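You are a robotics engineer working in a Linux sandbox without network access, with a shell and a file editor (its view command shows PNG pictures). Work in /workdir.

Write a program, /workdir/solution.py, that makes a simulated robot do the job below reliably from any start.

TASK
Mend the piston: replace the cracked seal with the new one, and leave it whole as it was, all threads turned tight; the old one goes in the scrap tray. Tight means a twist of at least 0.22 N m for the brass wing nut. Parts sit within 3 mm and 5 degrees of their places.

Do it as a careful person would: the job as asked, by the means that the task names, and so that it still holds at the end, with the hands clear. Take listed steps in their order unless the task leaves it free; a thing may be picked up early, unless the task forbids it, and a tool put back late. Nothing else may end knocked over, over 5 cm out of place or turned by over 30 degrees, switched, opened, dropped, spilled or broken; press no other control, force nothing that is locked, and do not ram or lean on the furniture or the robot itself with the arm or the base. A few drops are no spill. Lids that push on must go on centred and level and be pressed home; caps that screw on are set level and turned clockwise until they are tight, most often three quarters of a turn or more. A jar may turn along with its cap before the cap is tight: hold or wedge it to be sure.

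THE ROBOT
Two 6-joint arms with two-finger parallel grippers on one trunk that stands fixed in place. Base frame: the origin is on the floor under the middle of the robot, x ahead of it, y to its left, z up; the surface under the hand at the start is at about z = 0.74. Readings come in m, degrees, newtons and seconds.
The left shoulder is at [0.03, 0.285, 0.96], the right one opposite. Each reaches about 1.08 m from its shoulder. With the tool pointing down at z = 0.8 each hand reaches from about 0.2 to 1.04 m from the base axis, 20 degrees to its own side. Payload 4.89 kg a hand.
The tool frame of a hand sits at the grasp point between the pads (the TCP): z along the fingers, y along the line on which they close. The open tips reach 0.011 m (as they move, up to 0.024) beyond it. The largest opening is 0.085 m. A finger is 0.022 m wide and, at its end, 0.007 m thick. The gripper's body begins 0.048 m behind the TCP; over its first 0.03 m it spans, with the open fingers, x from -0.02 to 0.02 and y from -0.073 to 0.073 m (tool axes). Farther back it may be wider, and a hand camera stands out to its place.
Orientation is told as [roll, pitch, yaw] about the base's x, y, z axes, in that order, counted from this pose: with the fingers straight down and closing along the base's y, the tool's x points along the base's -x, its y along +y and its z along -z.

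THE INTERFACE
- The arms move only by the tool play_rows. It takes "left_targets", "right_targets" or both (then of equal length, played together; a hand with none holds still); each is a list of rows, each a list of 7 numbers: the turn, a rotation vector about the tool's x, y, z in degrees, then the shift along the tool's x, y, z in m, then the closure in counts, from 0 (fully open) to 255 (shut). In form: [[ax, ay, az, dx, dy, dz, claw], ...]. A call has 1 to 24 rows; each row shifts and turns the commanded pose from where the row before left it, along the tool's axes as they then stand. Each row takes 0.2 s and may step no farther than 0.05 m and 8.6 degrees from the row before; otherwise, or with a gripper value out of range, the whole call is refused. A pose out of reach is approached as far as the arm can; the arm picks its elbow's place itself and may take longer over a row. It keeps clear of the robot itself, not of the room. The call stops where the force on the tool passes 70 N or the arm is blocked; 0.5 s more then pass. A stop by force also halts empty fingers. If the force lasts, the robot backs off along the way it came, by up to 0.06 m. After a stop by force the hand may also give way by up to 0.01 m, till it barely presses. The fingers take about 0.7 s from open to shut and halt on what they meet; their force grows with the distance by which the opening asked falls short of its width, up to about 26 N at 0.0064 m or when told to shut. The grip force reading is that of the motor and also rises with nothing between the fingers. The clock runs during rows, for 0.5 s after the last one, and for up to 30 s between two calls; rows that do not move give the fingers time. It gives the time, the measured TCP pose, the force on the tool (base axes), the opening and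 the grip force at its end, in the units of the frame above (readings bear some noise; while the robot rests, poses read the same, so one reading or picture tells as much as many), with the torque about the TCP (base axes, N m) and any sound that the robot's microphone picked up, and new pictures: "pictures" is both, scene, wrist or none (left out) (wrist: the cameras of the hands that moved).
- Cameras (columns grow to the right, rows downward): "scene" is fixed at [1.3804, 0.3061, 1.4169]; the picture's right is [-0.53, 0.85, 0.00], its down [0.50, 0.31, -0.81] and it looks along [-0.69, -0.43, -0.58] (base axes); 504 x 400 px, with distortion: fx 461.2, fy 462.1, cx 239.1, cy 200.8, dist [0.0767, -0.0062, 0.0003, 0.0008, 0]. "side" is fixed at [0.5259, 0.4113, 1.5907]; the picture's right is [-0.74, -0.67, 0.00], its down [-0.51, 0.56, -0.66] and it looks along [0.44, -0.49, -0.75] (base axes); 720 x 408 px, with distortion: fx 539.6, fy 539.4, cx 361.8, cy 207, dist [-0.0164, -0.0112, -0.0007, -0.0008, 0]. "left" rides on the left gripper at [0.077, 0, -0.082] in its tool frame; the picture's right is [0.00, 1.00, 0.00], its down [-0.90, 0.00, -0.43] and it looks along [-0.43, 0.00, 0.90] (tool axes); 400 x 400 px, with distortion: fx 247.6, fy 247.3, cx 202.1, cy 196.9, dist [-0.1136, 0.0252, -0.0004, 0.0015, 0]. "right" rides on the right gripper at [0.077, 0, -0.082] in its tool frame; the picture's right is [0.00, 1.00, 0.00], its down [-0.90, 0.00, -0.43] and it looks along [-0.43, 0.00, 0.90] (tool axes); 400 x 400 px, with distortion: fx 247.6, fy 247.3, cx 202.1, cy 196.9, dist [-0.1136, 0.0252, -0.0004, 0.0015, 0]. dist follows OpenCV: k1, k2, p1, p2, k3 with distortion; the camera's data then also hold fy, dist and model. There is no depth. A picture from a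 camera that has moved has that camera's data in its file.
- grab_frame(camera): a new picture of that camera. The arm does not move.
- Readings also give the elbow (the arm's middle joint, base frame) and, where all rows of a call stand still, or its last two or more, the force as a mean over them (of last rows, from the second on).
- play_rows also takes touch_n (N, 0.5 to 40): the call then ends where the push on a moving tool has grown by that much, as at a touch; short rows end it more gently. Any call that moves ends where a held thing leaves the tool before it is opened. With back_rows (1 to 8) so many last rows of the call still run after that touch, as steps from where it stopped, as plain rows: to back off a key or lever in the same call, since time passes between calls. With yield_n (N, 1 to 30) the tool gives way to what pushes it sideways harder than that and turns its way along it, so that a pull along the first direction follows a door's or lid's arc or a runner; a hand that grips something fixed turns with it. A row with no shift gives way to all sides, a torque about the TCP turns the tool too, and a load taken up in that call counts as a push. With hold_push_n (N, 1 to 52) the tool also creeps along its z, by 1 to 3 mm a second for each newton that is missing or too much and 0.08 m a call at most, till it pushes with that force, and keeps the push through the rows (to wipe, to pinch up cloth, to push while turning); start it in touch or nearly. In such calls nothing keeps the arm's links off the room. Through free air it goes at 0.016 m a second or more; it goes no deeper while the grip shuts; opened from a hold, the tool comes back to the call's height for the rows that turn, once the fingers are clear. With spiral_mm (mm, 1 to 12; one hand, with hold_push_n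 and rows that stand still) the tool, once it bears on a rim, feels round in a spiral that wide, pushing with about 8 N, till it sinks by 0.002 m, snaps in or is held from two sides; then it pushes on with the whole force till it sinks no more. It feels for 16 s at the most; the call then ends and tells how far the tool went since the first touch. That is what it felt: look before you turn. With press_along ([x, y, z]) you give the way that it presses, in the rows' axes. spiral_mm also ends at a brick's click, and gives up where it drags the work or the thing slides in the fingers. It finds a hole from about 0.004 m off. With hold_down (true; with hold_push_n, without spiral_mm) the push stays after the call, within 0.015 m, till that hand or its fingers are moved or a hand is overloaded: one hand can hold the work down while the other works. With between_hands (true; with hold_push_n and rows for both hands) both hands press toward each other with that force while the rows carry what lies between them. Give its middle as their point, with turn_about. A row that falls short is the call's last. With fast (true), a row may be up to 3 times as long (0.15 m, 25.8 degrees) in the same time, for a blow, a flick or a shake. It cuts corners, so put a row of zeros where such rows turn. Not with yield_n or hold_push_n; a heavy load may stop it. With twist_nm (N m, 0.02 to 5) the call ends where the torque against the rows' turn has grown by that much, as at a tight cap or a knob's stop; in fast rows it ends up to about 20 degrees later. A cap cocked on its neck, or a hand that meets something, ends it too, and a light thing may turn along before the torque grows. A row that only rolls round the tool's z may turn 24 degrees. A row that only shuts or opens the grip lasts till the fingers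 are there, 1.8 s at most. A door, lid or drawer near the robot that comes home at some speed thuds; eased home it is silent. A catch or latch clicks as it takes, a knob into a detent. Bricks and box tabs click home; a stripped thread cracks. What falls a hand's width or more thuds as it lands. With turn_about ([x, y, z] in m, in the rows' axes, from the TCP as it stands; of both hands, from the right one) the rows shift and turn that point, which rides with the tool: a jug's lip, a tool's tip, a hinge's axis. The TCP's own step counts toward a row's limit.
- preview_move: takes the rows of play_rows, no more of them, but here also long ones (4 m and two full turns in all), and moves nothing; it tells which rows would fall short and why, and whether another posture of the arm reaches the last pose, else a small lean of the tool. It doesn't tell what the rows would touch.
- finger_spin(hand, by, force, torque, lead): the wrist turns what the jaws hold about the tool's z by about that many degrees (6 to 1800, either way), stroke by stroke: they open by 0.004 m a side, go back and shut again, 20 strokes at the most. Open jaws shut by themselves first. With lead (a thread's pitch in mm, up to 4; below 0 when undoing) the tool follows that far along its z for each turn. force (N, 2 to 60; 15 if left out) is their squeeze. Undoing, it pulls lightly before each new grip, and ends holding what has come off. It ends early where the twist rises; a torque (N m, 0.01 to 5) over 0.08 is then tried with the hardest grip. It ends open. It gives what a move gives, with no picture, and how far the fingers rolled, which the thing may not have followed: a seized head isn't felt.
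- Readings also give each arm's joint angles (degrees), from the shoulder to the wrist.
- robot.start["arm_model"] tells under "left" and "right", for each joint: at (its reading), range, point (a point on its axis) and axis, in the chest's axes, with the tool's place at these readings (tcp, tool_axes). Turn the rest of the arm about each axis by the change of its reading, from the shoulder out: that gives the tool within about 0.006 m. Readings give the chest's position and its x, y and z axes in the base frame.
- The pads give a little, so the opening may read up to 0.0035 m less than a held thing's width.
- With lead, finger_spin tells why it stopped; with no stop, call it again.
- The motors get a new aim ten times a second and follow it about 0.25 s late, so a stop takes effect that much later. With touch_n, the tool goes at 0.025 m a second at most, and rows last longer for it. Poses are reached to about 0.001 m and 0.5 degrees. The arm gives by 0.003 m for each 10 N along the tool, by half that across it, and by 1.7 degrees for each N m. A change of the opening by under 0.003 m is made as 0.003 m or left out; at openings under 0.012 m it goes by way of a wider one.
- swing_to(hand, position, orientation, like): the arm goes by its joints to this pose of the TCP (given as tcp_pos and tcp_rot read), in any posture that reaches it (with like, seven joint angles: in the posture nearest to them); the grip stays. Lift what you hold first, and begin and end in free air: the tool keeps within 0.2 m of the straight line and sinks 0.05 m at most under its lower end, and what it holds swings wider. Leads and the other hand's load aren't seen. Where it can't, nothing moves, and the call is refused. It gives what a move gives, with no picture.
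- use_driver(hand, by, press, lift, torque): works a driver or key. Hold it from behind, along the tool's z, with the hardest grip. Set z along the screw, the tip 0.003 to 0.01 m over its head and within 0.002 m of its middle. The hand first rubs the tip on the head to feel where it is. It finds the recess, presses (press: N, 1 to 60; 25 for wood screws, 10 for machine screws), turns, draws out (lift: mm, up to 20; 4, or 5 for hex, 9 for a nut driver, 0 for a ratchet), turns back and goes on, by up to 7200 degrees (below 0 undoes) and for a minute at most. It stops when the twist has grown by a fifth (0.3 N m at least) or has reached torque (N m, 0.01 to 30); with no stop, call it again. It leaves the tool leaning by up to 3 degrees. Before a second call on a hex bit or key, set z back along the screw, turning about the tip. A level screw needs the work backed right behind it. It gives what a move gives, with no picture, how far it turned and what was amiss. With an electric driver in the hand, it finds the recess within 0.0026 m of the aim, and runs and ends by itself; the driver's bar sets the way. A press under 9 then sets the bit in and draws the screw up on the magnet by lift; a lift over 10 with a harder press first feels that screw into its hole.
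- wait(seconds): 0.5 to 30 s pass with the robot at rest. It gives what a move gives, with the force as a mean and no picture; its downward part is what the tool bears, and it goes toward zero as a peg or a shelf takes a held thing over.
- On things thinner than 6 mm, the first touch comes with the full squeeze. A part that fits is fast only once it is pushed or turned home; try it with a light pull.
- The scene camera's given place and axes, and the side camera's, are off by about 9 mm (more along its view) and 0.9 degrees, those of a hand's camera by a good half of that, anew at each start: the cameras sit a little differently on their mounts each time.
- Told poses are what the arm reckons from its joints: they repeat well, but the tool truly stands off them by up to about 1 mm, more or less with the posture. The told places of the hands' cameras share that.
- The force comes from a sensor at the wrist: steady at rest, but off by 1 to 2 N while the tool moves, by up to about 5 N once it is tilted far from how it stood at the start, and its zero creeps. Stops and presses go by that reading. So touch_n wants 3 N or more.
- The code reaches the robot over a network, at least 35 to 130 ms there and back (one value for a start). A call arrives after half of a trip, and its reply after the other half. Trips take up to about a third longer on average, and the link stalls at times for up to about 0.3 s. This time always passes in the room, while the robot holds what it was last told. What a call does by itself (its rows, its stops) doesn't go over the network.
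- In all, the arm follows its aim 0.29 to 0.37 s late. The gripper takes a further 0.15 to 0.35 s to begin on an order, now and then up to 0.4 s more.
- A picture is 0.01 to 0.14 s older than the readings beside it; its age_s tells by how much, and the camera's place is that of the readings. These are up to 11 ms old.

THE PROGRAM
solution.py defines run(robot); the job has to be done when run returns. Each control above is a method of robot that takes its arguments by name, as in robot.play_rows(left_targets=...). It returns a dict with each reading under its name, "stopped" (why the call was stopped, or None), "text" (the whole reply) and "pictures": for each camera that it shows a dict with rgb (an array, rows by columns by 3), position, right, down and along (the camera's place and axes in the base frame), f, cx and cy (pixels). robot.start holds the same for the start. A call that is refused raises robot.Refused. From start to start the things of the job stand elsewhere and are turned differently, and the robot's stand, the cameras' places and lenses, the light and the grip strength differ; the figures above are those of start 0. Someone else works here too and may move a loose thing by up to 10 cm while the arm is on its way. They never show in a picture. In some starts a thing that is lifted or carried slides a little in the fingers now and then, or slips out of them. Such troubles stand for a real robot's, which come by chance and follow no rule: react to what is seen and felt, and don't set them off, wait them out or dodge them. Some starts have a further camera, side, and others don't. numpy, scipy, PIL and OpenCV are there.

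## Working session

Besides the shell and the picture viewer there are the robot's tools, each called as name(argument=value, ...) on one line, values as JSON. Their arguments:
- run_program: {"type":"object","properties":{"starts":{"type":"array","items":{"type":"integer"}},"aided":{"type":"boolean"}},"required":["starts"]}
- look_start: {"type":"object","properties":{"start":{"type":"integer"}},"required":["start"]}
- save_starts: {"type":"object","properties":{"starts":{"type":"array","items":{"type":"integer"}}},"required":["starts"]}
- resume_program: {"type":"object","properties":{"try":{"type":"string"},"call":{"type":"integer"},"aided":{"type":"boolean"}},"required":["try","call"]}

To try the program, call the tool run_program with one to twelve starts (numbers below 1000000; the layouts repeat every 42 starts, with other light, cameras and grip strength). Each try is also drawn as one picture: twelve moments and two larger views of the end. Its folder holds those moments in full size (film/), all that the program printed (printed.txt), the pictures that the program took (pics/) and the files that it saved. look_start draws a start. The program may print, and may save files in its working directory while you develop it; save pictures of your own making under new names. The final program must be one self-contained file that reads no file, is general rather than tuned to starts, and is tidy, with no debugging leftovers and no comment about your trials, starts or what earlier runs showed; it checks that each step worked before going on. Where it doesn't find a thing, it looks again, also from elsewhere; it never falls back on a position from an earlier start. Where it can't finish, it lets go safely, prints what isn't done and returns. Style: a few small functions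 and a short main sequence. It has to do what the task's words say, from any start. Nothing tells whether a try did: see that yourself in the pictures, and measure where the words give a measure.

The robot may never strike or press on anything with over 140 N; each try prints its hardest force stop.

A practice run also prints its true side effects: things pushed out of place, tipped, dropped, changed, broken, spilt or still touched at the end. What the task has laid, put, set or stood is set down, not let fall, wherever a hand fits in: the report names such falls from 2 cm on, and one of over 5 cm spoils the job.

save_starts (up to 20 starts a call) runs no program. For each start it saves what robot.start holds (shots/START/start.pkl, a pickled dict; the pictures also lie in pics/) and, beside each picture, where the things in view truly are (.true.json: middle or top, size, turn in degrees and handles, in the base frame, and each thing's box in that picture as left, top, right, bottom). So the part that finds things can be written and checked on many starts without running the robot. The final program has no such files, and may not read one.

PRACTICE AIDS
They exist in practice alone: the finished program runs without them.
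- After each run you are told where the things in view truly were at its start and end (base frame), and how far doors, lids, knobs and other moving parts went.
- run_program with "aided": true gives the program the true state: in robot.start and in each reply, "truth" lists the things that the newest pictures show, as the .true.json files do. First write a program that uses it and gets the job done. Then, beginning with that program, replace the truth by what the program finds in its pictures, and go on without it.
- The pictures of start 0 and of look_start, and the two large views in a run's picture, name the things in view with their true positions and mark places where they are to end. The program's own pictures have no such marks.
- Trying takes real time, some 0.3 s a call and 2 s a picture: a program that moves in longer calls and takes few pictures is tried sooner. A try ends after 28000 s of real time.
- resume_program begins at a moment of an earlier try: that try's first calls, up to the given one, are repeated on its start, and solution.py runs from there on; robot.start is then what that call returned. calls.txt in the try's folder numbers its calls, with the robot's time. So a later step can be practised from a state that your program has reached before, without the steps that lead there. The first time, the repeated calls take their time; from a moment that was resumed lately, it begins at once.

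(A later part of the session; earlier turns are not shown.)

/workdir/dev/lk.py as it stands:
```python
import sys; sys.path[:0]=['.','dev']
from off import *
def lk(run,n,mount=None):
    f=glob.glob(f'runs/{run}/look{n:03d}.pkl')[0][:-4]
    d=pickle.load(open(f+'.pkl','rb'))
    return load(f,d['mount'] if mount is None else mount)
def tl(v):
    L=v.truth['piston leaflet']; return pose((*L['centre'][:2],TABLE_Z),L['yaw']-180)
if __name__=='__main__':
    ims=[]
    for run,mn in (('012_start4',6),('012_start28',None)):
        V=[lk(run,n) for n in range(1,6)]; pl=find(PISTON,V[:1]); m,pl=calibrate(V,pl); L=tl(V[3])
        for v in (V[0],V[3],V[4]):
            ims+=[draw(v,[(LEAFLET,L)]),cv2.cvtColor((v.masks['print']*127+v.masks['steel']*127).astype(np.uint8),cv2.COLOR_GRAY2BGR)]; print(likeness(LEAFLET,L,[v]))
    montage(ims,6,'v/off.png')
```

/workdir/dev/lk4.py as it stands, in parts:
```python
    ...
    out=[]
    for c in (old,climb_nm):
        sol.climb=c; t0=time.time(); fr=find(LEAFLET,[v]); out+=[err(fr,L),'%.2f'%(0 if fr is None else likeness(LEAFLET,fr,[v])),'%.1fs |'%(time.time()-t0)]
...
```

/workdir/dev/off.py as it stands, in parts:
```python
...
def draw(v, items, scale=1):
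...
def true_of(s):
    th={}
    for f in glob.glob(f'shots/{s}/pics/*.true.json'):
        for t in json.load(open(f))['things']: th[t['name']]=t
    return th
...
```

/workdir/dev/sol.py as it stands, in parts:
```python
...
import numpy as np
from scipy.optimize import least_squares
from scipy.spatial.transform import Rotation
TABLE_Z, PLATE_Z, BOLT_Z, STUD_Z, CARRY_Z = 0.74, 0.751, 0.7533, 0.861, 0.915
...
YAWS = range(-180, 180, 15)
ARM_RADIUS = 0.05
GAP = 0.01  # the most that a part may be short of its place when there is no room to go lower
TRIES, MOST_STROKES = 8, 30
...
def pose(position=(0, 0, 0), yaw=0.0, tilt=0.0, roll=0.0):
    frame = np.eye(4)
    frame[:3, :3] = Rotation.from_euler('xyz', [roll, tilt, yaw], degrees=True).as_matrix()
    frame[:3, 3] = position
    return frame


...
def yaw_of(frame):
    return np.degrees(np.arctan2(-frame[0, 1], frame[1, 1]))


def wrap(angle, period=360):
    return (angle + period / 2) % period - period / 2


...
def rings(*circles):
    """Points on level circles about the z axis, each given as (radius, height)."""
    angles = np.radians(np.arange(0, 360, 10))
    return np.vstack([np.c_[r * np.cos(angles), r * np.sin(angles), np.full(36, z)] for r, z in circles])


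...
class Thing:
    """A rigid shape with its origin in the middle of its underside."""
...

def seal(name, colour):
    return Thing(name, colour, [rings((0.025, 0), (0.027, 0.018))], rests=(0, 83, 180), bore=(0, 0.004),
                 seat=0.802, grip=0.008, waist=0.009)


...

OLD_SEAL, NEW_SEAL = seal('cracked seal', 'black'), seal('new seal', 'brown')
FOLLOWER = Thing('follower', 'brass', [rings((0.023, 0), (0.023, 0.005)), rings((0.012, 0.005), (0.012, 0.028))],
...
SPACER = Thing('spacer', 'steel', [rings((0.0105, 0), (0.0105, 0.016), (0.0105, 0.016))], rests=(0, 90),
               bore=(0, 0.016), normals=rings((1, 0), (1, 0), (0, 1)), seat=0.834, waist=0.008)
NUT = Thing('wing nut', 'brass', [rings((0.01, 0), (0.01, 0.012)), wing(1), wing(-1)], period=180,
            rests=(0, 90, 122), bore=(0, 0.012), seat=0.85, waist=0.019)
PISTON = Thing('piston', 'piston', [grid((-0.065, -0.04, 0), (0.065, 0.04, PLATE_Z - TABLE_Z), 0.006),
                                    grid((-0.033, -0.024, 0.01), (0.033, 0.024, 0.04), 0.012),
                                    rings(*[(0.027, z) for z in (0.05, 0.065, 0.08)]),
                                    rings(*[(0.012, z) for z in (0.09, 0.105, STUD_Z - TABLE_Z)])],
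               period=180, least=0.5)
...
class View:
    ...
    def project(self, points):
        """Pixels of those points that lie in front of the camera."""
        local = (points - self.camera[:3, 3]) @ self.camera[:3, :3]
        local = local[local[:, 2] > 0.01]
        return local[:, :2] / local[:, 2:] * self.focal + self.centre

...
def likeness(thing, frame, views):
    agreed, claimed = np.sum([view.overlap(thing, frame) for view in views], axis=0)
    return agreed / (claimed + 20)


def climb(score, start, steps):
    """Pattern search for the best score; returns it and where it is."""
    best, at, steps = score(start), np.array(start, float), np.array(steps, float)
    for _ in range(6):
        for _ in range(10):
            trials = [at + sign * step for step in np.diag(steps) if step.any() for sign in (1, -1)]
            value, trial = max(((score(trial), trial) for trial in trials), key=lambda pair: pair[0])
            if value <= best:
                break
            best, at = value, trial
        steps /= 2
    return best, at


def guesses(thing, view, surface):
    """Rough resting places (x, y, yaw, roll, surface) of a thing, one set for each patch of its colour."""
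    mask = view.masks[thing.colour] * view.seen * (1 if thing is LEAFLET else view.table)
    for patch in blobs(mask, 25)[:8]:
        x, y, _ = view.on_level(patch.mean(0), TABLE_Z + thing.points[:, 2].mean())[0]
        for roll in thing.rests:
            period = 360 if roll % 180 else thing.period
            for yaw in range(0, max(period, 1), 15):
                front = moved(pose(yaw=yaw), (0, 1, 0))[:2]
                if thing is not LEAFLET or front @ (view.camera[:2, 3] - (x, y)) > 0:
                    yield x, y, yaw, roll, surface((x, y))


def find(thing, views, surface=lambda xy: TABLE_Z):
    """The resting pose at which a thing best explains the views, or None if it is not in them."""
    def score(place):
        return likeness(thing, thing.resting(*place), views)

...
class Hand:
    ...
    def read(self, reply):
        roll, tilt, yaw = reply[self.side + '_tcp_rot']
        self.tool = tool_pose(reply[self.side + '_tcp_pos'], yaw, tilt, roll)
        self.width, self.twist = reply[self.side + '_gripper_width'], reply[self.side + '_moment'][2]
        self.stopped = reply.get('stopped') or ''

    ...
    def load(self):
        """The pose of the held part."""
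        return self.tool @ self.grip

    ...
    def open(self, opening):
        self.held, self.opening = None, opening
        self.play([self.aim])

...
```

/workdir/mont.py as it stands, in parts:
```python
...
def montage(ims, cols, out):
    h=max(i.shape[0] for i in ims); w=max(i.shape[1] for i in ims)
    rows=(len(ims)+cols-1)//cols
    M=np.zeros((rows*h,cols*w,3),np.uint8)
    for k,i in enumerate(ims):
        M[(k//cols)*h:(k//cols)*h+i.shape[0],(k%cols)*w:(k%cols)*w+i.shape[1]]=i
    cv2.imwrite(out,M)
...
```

```bash
cd /workdir && cat > dev/lk6.py <<'E'
from lk import *
import sol
from scipy.optimize import minimize
exec(open('dev/lk4.py').read().split('sets=[]')[0].split('minimize\n',1)[1])
old=sol.climb; ims=[]
items=[(d,lk(d[5:],1,np.eye(4)),int(d.split('start')[1])) for d in sorted(glob.glob('runs/01[23]_*'))]+[(f'010_{s}',load(f'runs/010_start{s}/over'),s) for s in [1,2,7,9,11,13,15,19,22,26,28,38]]
for d,v,s in items:
    c=np.array(true_of(s)['brass wing nut']['centre'][:2]); out=[]
    for cl in (old,climb_nm):
        sol.climb=cl; fr=find(PISTON,[v]); out+=['%5.1f %5.1f y%4.0f %.2f |'%(*(fr[:2,3]-c)*1000,wrap(yaw_of(fr),180),likeness(PISTON,fr,[v]))]
    print(d,*out,'%.2f'%likeness(PISTON,pose((*c,TABLE_Z)),[v]))
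    if np.linalg.norm(fr[:2,3]-c)>0.015 or abs(wrap(yaw_of(fr),180))>8 or not ims: ims+=[draw(v,[(PISTON,fr)]),cv2.cvtColor((v.masks['piston']*255).astype(np.uint8),cv2.COLOR_GRAY2BGR)]
montage(ims,4,'v/off.png')
E
python3 dev/lk6.py
```

```text
runs/012_start28  -4.5  -1.9 y   3 0.83 |  -4.7  -1.7 y   2 0.83 | 0.81
runs/012_start4 532.7  27.5 y -90 0.80 | 532.1  30.1 y  88 0.80 | 0.74
runs/013_start0  -5.3   1.3 y   0 0.80 |  -4.3   0.5 y   1 0.80 | 0.79
runs/013_start1  -8.7   5.3 y   0 0.84 |  -7.4   5.1 y  -0 0.84 | 0.74
runs/013_start13 -15.1   3.8 y  -1 0.81 | -15.4   5.1 y  -1 0.81 | 0.72
runs/013_start2  -9.5   3.4 y   1 0.81 | -12.3   3.2 y   0 0.81 | 0.76
runs/013_start26 -13.9  -3.5 y   5 0.77 | -13.9  -4.2 y   3 0.77 | 0.72
runs/013_start28  -3.7  -2.0 y   2 0.83 |  -3.9  -1.9 y   2 0.83 | 0.81
runs/013_start3  -1.9   5.3 y   0 0.79 |  -2.1   5.2 y  -0 0.79 | 0.73
runs/013_start32  -8.0   2.5 y   0 0.75 |  -8.0   2.4 y   0 0.76 | 0.73
runs/013_start40  -9.8  -1.1 y  -0 0.78 | -10.6  -1.8 y  -0 0.78 | 0.73
runs/013_start7 -11.6  -2.0 y   2 0.81 | -11.7  -2.0 y   2 0.81 | 0.77
010_1  -7.2   5.4 y   0 0.84 |  -7.2   5.4 y  -0 0.84 | 0.74
010_2 -13.0   2.1 y  -2 0.82 | -13.2   1.9 y   0 0.82 | 0.75
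010_7 -12.8  -1.4 y   3 0.81 | -12.9  -1.7 y   3 0.81 | 0.76
010_9 -10.9   2.2 y   1 0.80 | -10.9   2.4 y   0 0.80 | 0.74
010_11  -7.3  -5.9 y   0 0.83 |  -6.4  -6.1 y   0 0.83 | 0.76
010_13 -11.6   5.0 y  -0 0.80 | -11.7   5.0 y  -0 0.80 | 0.72
010_15 -10.2  -4.5 y   0 0.79 |  -9.7  -5.1 y   1 0.79 | 0.74
010_19  -5.4  -4.8 y   2 0.81 |  -5.5  -4.6 y   2 0.81 | 0.76
010_22  -1.7   5.5 y   0 0.87 |  -2.0   5.6 y   0 0.88 | 0.79
010_26 -13.9  -3.4 y   5 0.77 | -13.9  -4.0 y   3 0.77 | 0.73
010_28  -3.4  -2.2 y   1 0.84 |  -3.5  -2.1 y   1 0.84 | 0.82
010_38 -11.4  -0.5 y  -0 0.81 | -12.8  -1.2 y  -0 0.81 | 0.76
```

View /workdir/v/off.png

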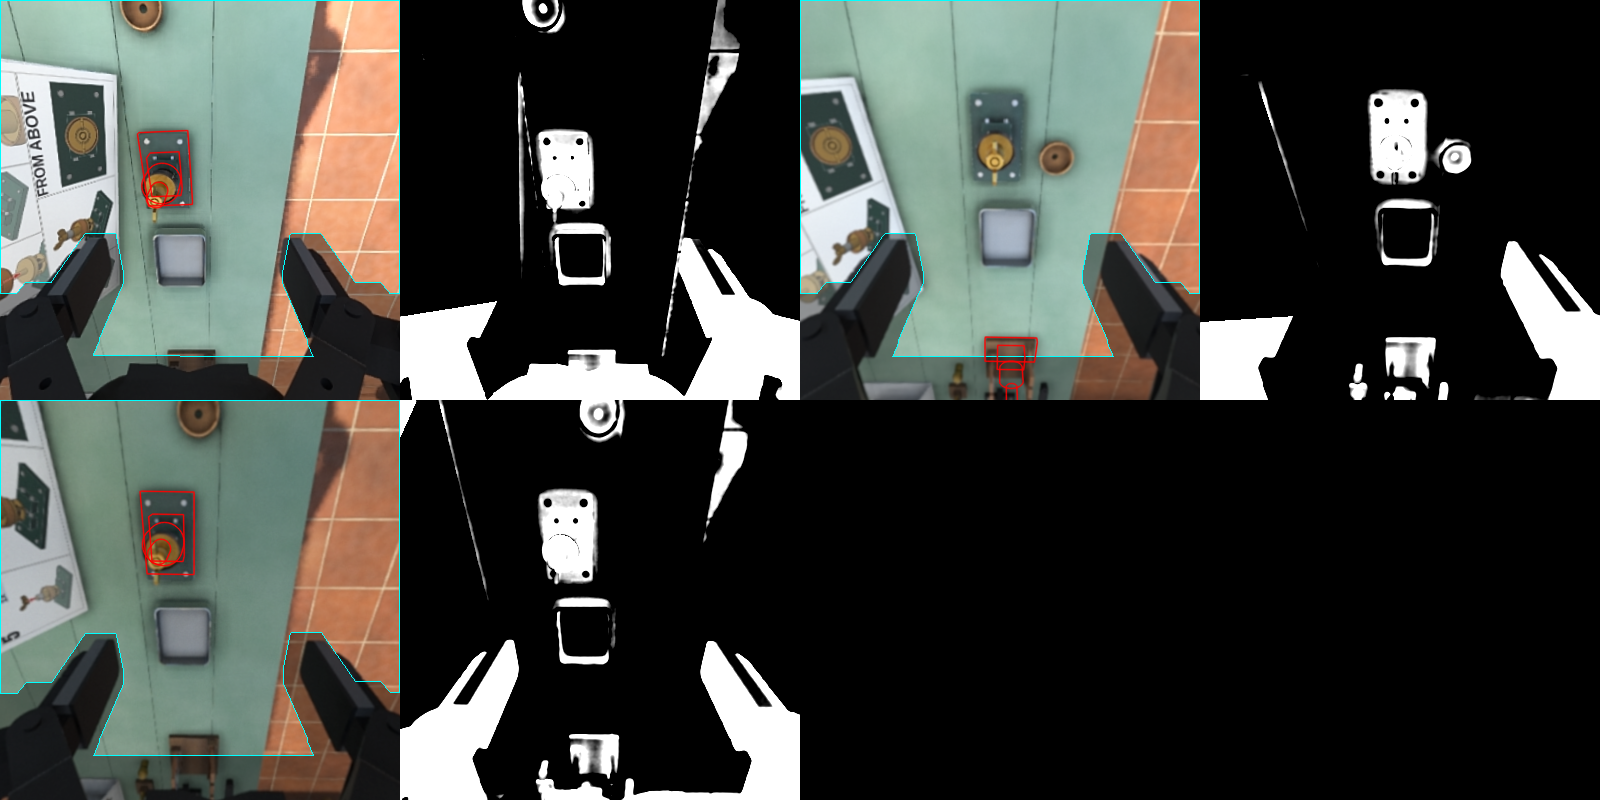

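```bash
cd /workdir && python3 - <<'E'
s=open('dev/sol.py').read()
a=s.index("def climb("); b=s.index("def guesses(")
s=s[:a]+'''def climb(score, start, steps):
    """Simplex search for the best score, along the axes that have a step; returns it and where it is."""
    moves, best, at = np.diag(steps)[np.nonzero(steps)], 0, np.array(start, float)
    for size in (1, 0.5):
        simplex = size * np.eye(len(moves) + 1)[:, 1:]
        result = minimize(lambda shares: -score(at + shares @ moves), simplex[0], method='Nelder-Mead',
                          options={'initial_simplex': simplex, 'xatol': 0.02, 'fatol': 1, 'maxfev': 200})
        best, at = -result.fun, at + result.x @ moves
    return best, at


'''+s[b:]
s=s.replace("from scipy.optimize import least_squares","from scipy.optimize import least_squares, minimize")
s=s.replace("""        for roll in thing.rests:
            period = 360""","""        for roll in thing.rests if np.hypot(x, y) < FARTHEST else ():
            period = 360""")
s=s.replace("ARM_RADIUS = 0.05\n","ARM_RADIUS, FARTHEST = 0.05, 1.2  # what lies farther from the base than this is out of reach\n")
s=s.replace('''def seal(name, colour):
    return Thing(name, colour, [rings((0.025, 0), (0.027, 0.018))], rests=(0, 83, 180), bore=(0, 0.004),''','''def seal(name, colour, rests):
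    return Thing(name, colour, [rings((0.025, 0), (0.027, 0.018))], rests=rests, bore=(0, 0.004),''')
s=s.replace("OLD_SEAL, NEW_SEAL = seal('cracked seal', 'black'), seal('new seal', 'brown')","OLD_SEAL, NEW_SEAL = seal('cracked seal', 'black', (0, 83)), seal('new seal', 'brown', (0, 83, 180))")
open('dev/sol.py','w').write(s)
E
sed -i 's/for c in (old,climb_nm):/for c in (old,):/' dev/lk4.py; python3 dev/lk4.py
cat > dev/lk7.py <<'E'
from lk import *
ims=[]
for run,n in (('013_start1',11),('013_start7',11),('013_start26',12),('013_start28',10),('013_start2',6),('013_start13',10)):
    v=lk(run,n); th=NUT if n>10 or run=='013_start28' else SPACER; fr=find(th,[v]); c=v.project(fr[None,:3,3])[0].astype(int); print(likeness(th,fr,[v]))
    w=np.s_[max(c[1]-45,0)*4:(c[1]+45)*4,max(c[0]-45,0)*4:(c[0]+45)*4]
    ims+=[cv2.resize(draw(v,[(th,fr)],4)[w],(360,360)),cv2.resize(cv2.resize(cv2.cvtColor((v.masks[th.colour]*255).astype(np.uint8),cv2.COLOR_GRAY2BGR),None,fx=4,fy=4)[w],(360,360))]
montage(ims,4,'v/off.png')
E
python3 dev/lk7.py
```

```text
012_start28 0.98 |   -0   -3    0 1.00 1.0s |
012_start4 0.99 |   -2   -1    0 1.00 0.9s |
013_start0 0.99 |    0   -1   -0 1.00 1.0s |
013_start1 0.99 |   -3   -1   -1 1.00 0.9s |
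013_start13 0.97 |    1   -1    0 0.97 1.1s |
013_start2 0.98 |   -2    1   -0 0.98 0.8s |
013_start26 0.99 |    1    1    1 1.00 1.0s |
013_start28 0.99 |    0   -2    1 1.00 1.0s |
013_start3 0.98 |   -3   -2   -1 0.99 0.9s |
013_start32 0.96 |    1   -2    0 0.99 1.0s |
013_start40 0.99 |    0   -0    0 0.99 1.2s |
013_start7 0.93 |   10   -1    0 0.94 1.1s |
runs/010_start1/ 0.98 |   -3   -2   -1 1.00 1.0s |
runs/010_start2/ 0.98 |   -1    2    0 0.99 0.9s |
runs/010_start7/ 0.99 |   -2   -1   -0 1.00 0.9s |
runs/010_start9/ 0.99 |   10   -1    0 1.00 1.3s |
runs/010_start11/ 0.98 |   -3    1   -1 0.99 1.0s |
runs/010_start13/ 0.96 |   -2   -0   -1 0.97 1.2s |
runs/010_start15/ 0.99 |   -1   -1    0 0.99 0.9s |
runs/010_start19/ 0.98 |   -0   -1    0 0.99 0.7s |
runs/010_start22/ 0.99 |    0   -0    0 1.00 0.7s |
runs/010_start26/ 1.00 |   -0   -0    0 1.00 0.9s |
runs/010_start28/ 0.98 |    2   -2    1 1.00 1.1s |
runs/010_start38/ 0.97 |    2    5    2 0.98 1.2s |
0.6745063975796808
0.6886052427123773
0.7012285376288425
0.8245517825228689
0.6696385293618214
0.8143645838371532
```

View /workdir/v/off.png

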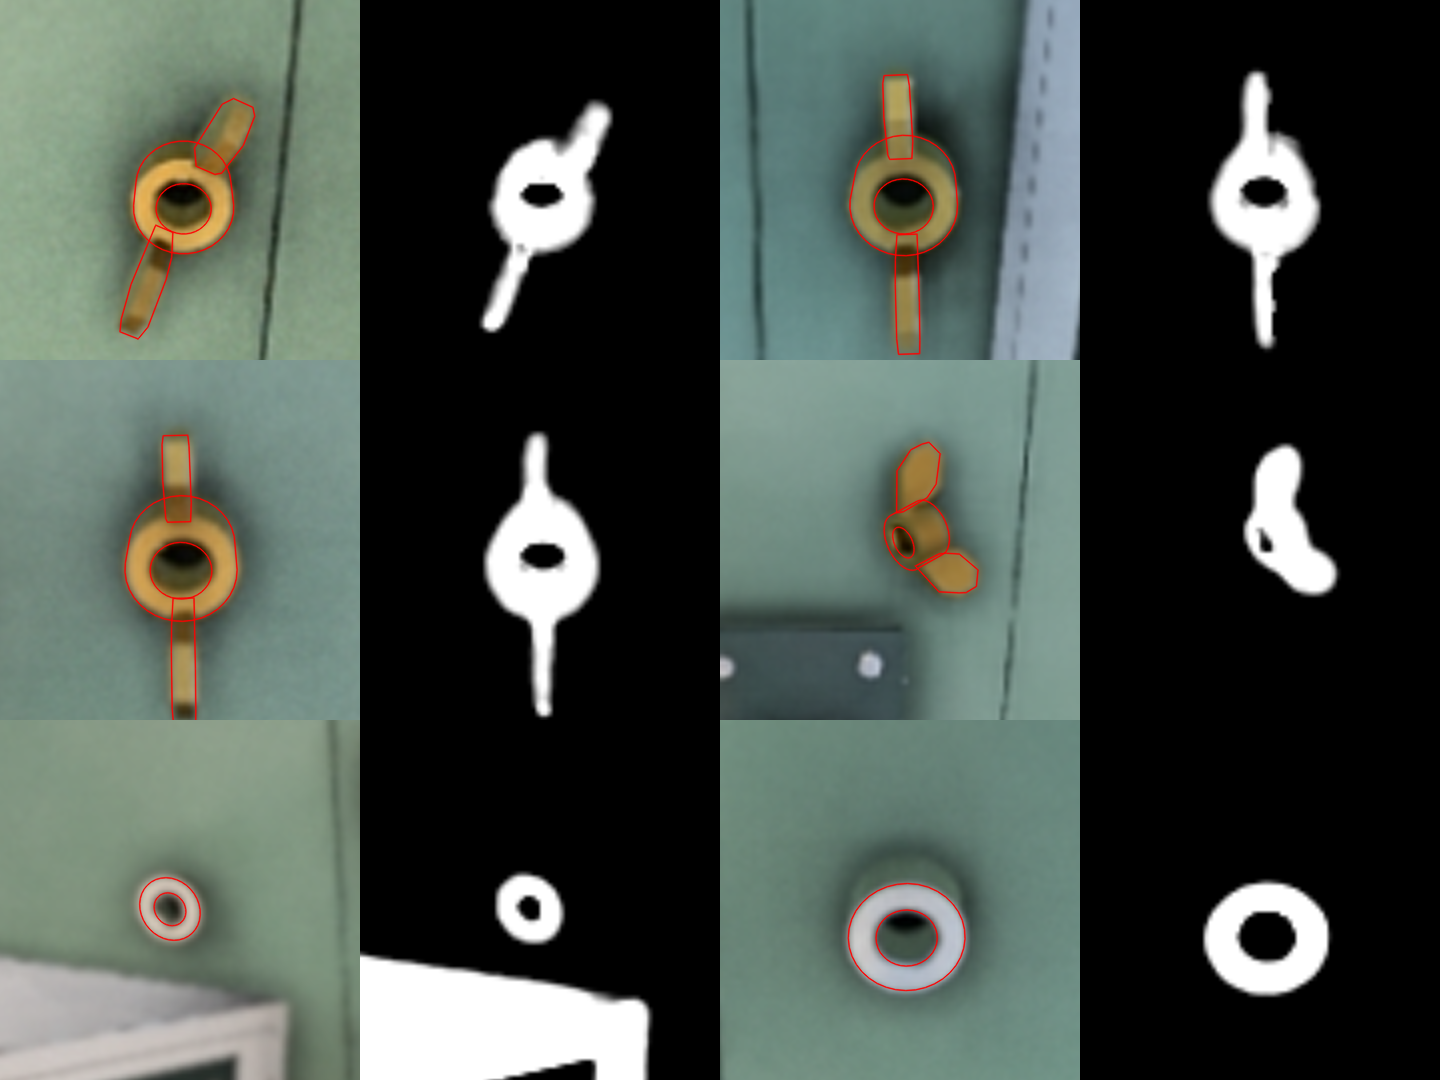

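```bash
cd /workdir && python3 - <<'E'
s=open('dev/sol.py').read()
s=s.replace("seat=0.834, waist=0.008)","seat=0.834, waist=0.008, least=0.53)")
s=s.replace("seat=0.85, waist=0.019)","seat=0.85, waist=0.019, least=0.53)")
open('dev/sol.py','w').write(s)
E
cp dev/sol.py dev/sol_v3.py && cat dev/sol.py dev/wrap.py > solution.py && python3 -c "import ast;ast.parse(open('solution.py').read())"
```

```text
(no output)
```

run_program(starts=[0,7,17,18,22,26,28,33,40,8,9,12], aided=true)

```text
start 0: the program ran to its end; ended at 597 s after 321 calls; force stops 0; side effects: none; picture: runs/014_start0/film.png
truly, at the start (base frame, m): new seal middle [0.693, -0.081, 0.749], turned -89.0 degrees; brass follower middle [0.83, -0.11, 0.82], turned 180.0 degrees; steel spacer middle [0.83, -0.11, 0.842], turned 180.0 degrees; brass wing nut middle [0.83, -0.11, 0.862], turned 180.0 degrees; cracked seal middle [0.83, -0.11, 0.811], turned 180.0 degrees; scrap top [1.01, -0.09, 0.744], turned 180.0 degrees
truly, at the end (base frame, m): new seal middle [0.83, -0.111, 0.811], turned -89.0 degrees; brass follower middle [0.83, -0.11, 0.82], turned 178.0 degrees; steel spacer middle [0.83, -0.11, 0.842], turned 175.0 degrees; brass wing nut middle [0.83, -0.11, 0.862], turned 163.0 degrees; cracked seal middle [0.983, -0.092, 0.753], turned -179.0 degrees; scrap top [1.01, -0.09, 0.744], turned 180.0 degrees
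The piston is mended.

start 7: the program ran to its end; ended at 604 s after 303 calls; force stops 0; side effects: none; picture: runs/014_start7/film.png
truly, at the start (base frame, m): new seal middle [0.581, -0.119, 0.749], turned 131.0 degrees; brass follower middle [0.78, -0.11, 0.82], turned 180.0 degrees; steel spacer middle [0.78, -0.11, 0.842], turned 180.0 degrees; brass wing nut middle [0.78, -0.11, 0.862], turned 180.0 degrees; cracked seal middle [0.78, -0.11, 0.811], turned 180.0 degrees; scrap top [0.96, -0.09, 0.744], turned 180.0 degrees; piston leaflet middle [0.791, -0.315, 0.873], turned 178.0 degrees
truly, at the end (base frame, m): new seal middle [0.78, -0.11, 0.811], turned 138.0 degrees; brass follower middle [0.78, -0.11, 0.82], turned 180.0 degrees; steel spacer middle [0.78, -0.109, 0.842], turned 180.0 degrees; brass wing nut middle [0.78, -0.11, 0.862], turned 164.0 degrees; cracked seal middle [0.945, -0.09, 0.753], turned 135.0 degrees; scrap top [0.96, -0.09, 0.744], turned 180.0 degrees
The piston is mended.

start 17: the program ran to its end; ended at 550 s after 276 calls; force stops 0; side effects: none; picture: runs/014_start17/film.png
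truly, at the start (base frame, m): new seal middle [0.678, -0.077, 0.749], turned 121.0 degrees; brass follower middle [0.83, -0.11, 0.82], turned 180.0 degrees; steel spacer middle [0.83, -0.11, 0.842], turned 180.0 degrees; brass wing nut middle [0.83, -0.11, 0.862], turned 180.0 degrees; cracked seal middle [0.83, -0.11, 0.811], turned 180.0 degrees; scrap top [1.01, -0.09, 0.744], turned 180.0 degrees
truly, at the end (base frame, m): new seal middle [0.83, -0.111, 0.811], turned 122.0 degrees; brass follower middle [0.829, -0.11, 0.82], turned 180.0 degrees; steel spacer middle [0.83, -0.11, 0.842], turned -166.0 degrees; brass wing nut middle [0.83, -0.11, 0.862], turned 179.0 degrees; cracked seal middle [1.009, -0.091, 0.753], turned 165.0 degrees; scrap top [1.01, -0.09, 0.744], turned 180.0 degrees
The piston is mended.

start 18: the program ran to its end; ended at 597 s after 284 calls; force stops 0; side effects: none; picture: runs/014_start18/film.png
truly, at the start (base frame, m): new seal middle [0.7, 0.006, 0.749], turned 64.0 degrees; brass follower middle [0.83, -0.11, 0.82], turned 180.0 degrees; steel spacer middle [0.83, -0.11, 0.842], turned 180.0 degrees; brass wing nut middle [0.83, -0.11, 0.862], turned 180.0 degrees; cracked seal middle [0.83, -0.11, 0.811], turned 180.0 degrees; scrap top [1.01, -0.09, 0.744], turned 180.0 degrees; piston leaflet middle [0.78, -0.346, 0.873], turned -179.0 degrees
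truly, at the end (base frame, m): new seal middle [0.83, -0.11, 0.811], turned 64.0 degrees; brass follower middle [0.83, -0.11, 0.82], turned 180.0 degrees; steel spacer middle [0.83, -0.111, 0.842], turned -180.0 degrees; brass wing nut middle [0.83, -0.11, 0.862], turned 177.0 degrees; cracked seal middle [1.009, -0.091, 0.753], turned 165.0 degrees; scrap top [1.01, -0.09, 0.744], turned 180.0 degrees
The piston is mended.

start 22: the program ran to its end; ended at 526 s after 273 calls; force stops 0; side effects: none; picture: runs/014_start22/film.png
truly, at the start (base frame, m): new seal middle [0.605, -0.055, 0.749], turned -75.0 degrees; brass follower middle [0.83, -0.11, 0.82], turned -180.0 degrees; steel spacer middle [0.83, -0.11, 0.842], turned -180.0 degrees; brass wing nut middle [0.83, -0.11, 0.862], turned -180.0 degrees; cracked seal middle [0.83, -0.11, 0.811], turned 180.0 degrees; scrap top [1.01, -0.09, 0.744], turned 180.0 degrees
truly, at the end (base frame, m): new seal middle [0.83, -0.11, 0.811], turned -76.0 degrees; brass follower middle [0.83, -0.11, 0.82], turned 180.0 degrees; steel spacer middle [0.831, -0.11, 0.842], turned 180.0 degrees; brass wing nut middle [0.83, -0.11, 0.862], turned 176.0 degrees; cracked seal middle [1.009, -0.09, 0.753], turned -180.0 degrees; scrap top [1.01, -0.09, 0.744], turned 180.0 degrees
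The piston is mended.

start 26: the program ran to its end; ended at 546 s after 272 calls; force stops 0; side effects: none; picture: runs/014_start26/film.png
truly, at the start (base frame, m): new seal middle [0.56, 0.068, 0.749], turned 177.0 degrees; brass follower middle [0.78, -0.06, 0.82], turned 180.0 degrees; steel spacer middle [0.78, -0.06, 0.842], turned 180.0 degrees; brass wing nut middle [0.78, -0.06, 0.862], turned 180.0 degrees; cracked seal middle [0.78, -0.06, 0.811], turned 180.0 degrees; scrap top [0.96, -0.04, 0.744], turned 180.0 degrees; piston leaflet middle [0.801, -0.257, 0.873], turned 167.0 degrees
truly, at the end (base frame, m): new seal middle [0.78, -0.06, 0.811], turned 177.0 degrees; brass follower middle [0.779, -0.06, 0.82], turned 179.0 degrees; steel spacer middle [0.78, -0.061, 0.842], turned 177.0 degrees; brass wing nut middle [0.78, -0.06, 0.862], turned 153.0 degrees; cracked seal middle [0.959, -0.04, 0.753], turned 150.0 degrees; scrap top [0.96, -0.04, 0.744], turned 180.0 degrees
The piston is mended.

start 28: the program ran to its end; ended at 643 s after 311 calls; force stops 0; side effects: none; picture: runs/014_start28/film.png
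truly, at the start (base frame, m): new seal middle [0.594, -0.076, 0.749], turned -18.0 degrees; brass follower middle [0.83, -0.06, 0.82], turned 180.0 degrees; steel spacer middle [0.83, -0.06, 0.842], turned 180.0 degrees; brass wing nut middle [0.83, -0.06, 0.862], turned 180.0 degrees; cracked seal middle [0.83, -0.06, 0.811], turned 180.0 degrees; scrap top [1.01, -0.04, 0.744], turned 180.0 degrees
truly, at the end (base frame, m): new seal middle [0.829, -0.06, 0.811], turned -17.0 degrees; brass follower middle [0.83, -0.061, 0.82], turned 177.0 degrees; steel spacer middle [0.831, -0.061, 0.842], turned 179.0 degrees; brass wing nut middle [0.83, -0.06, 0.862], turned 174.0 degrees; cracked seal middle [0.996, -0.041, 0.753], turned -98.0 degrees; scrap top [1.01, -0.04, 0.744], turned 180.0 degrees
The piston is mended.

start 33: the program ran to its end; ended at 588 s after 304 calls; force stops 0; side effects: none; picture: runs/014_start33/film.png
truly, at the start (base frame, m): new seal middle [0.718, 0.021, 0.749], turned 165.0 degrees; brass follower middle [0.83, -0.06, 0.82], turned 180.0 degrees; steel spacer middle [0.83, -0.06, 0.842], turned 180.0 degrees; brass wing nut middle [0.83, -0.06, 0.862], turned 180.0 degrees; cracked seal middle [0.83, -0.06, 0.811], turned 180.0 degrees; scrap top [1.01, -0.04, 0.744], turned 180.0 degrees; piston leaflet middle [0.79, -0.357, 0.873], turned -163.0 degrees
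truly, at the end (base frame, m): new seal middle [0.83, -0.061, 0.811], turned 164.0 degrees; brass follower middle [0.83, -0.061, 0.82], turned 177.0 degrees; steel spacer middle [0.829, -0.06, 0.842], turned 109.0 degrees; brass wing nut middle [0.83, -0.06, 0.862], turned 165.0 degrees; cracked seal middle [0.997, -0.04, 0.753], turned 59.0 degrees; scrap top [1.01, -0.04, 0.744], turned 180.0 degrees
The piston is mended.

start 40: the program ran to its end; ended at 625 s after 307 calls; force stops 0; side effects: none; picture: runs/014_start40/film.png
truly, at the start (base frame, m): new seal middle [0.837, -0.056, 0.749], turned 108.0 degrees; brass follower middle [0.78, 0.04, 0.82], turned 180.0 degrees; steel spacer middle [0.78, 0.04, 0.842], turned 180.0 degrees; brass wing nut middle [0.78, 0.04, 0.862], turned 180.0 degrees; cracked seal middle [0.78, 0.04, 0.811], turned 180.0 degrees; scrap top [0.96, 0.06, 0.744], turned 180.0 degrees
truly, at the end (base frame, m): new seal middle [0.78, 0.039, 0.811], turned 108.0 degrees; brass follower middle [0.78, 0.039, 0.82], turned 180.0 degrees; steel spacer middle [0.779, 0.04, 0.842], turned -180.0 degrees; brass wing nut middle [0.78, 0.04, 0.862], turned 176.0 degrees; cracked seal middle [0.932, 0.06, 0.753], turned 165.0 degrees; scrap top [0.96, 0.06, 0.744], turned 180.0 degrees
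The piston is mended.

start 8: the program ran to its end; ended at 541 s after 267 calls; force stops 0; side effects: none; picture: runs/014_start8/film.png
truly, at the start (base frame, m): new seal middle [0.748, 0.018, 0.749], turned -178.0 degrees; brass follower middle [0.78, -0.11, 0.82], turned 180.0 degrees; steel spacer middle [0.78, -0.11, 0.842], turned 180.0 degrees; brass wing nut middle [0.78, -0.11, 0.862], turned 180.0 degrees; cracked seal middle [0.78, -0.11, 0.811], turned 180.0 degrees; scrap top [0.96, -0.09, 0.744], turned 180.0 degrees; piston leaflet middle [0.852, -0.282, 0.873], turned 173.0 degrees
truly, at the end (base frame, m): new seal middle [0.78, -0.11, 0.811], turned -178.0 degrees; brass follower middle [0.779, -0.11, 0.82], turned 180.0 degrees; steel spacer middle [0.781, -0.11, 0.842], turned 180.0 degrees; brass wing nut middle [0.78, -0.11, 0.862], turned 175.0 degrees; cracked seal middle [0.945, -0.09, 0.753], turned 150.0 degrees; scrap top [0.96, -0.09, 0.744], turned 180.0 degrees
The piston is mended.

start 9: the program ran to its end; ended at 608 s after 282 calls; force stops 0; side effects: none; picture: runs/014_start9/film.png
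truly, at the start (base frame, m): new seal middle [0.682, -0.036, 0.749], turned 154.0 degrees; brass follower middle [0.78, -0.16, 0.82], turned 180.0 degrees; steel spacer middle [0.78, -0.16, 0.842], turned 180.0 degrees; brass wing nut middle [0.78, -0.16, 0.862], turned 180.0 degrees; cracked seal middle [0.78, -0.16, 0.811], turned 180.0 degrees; scrap top [0.96, -0.14, 0.744], turned 180.0 degrees; piston leaflet middle [0.719, -0.355, 0.873], turned 174.0 degrees
truly, at the end (base frame, m): new seal middle [0.779, -0.161, 0.811], turned 98.0 degrees; brass follower middle [0.78, -0.161, 0.82], turned 180.0 degrees; steel spacer middle [0.78, -0.161, 0.842], turned 180.0 degrees; brass wing nut middle [0.78, -0.16, 0.862], turned 175.0 degrees; cracked seal middle [0.959, -0.141, 0.753], turned 180.0 degrees; scrap top [0.96, -0.14, 0.744], turned 180.0 degrees; piston leaflet middle [0.719, -0.355, 0.873], turned 174.0 degrees
The piston is mended.

start 12: the program ran to its end; ended at 507 s after 257 calls; force stops 0; side effects: none; picture: runs/014_start12/film.png
truly, at the start (base frame, m): new seal middle [0.627, -0.009, 0.749], turned -118.0 degrees; brass follower middle [0.78, -0.11, 0.82], turned 180.0 degrees; steel spacer middle [0.78, -0.11, 0.842], turned 180.0 degrees; brass wing nut middle [0.78, -0.11, 0.862], turned 180.0 degrees; cracked seal middle [0.78, -0.11, 0.811], turned 180.0 degrees; scrap top [0.96, -0.09, 0.744], turned 180.0 degrees; piston leaflet middle [0.813, -0.372, 0.873], turned -163.0 degrees
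truly, at the end (base frame, m): new seal middle [0.78, -0.11, 0.811], turned -119.0 degrees; brass follower middle [0.78, -0.11, 0.82], turned 180.0 degrees; steel spacer middle [0.779, -0.11, 0.842], turned -180.0 degrees; brass wing nut middle [0.78, -0.11, 0.862], turned -162.0 degrees; cracked seal middle [0.945, -0.091, 0.753], turned 136.0 degrees; scrap top [0.96, -0.09, 0.744], turned 180.0 degrees
The piston is mended.
```

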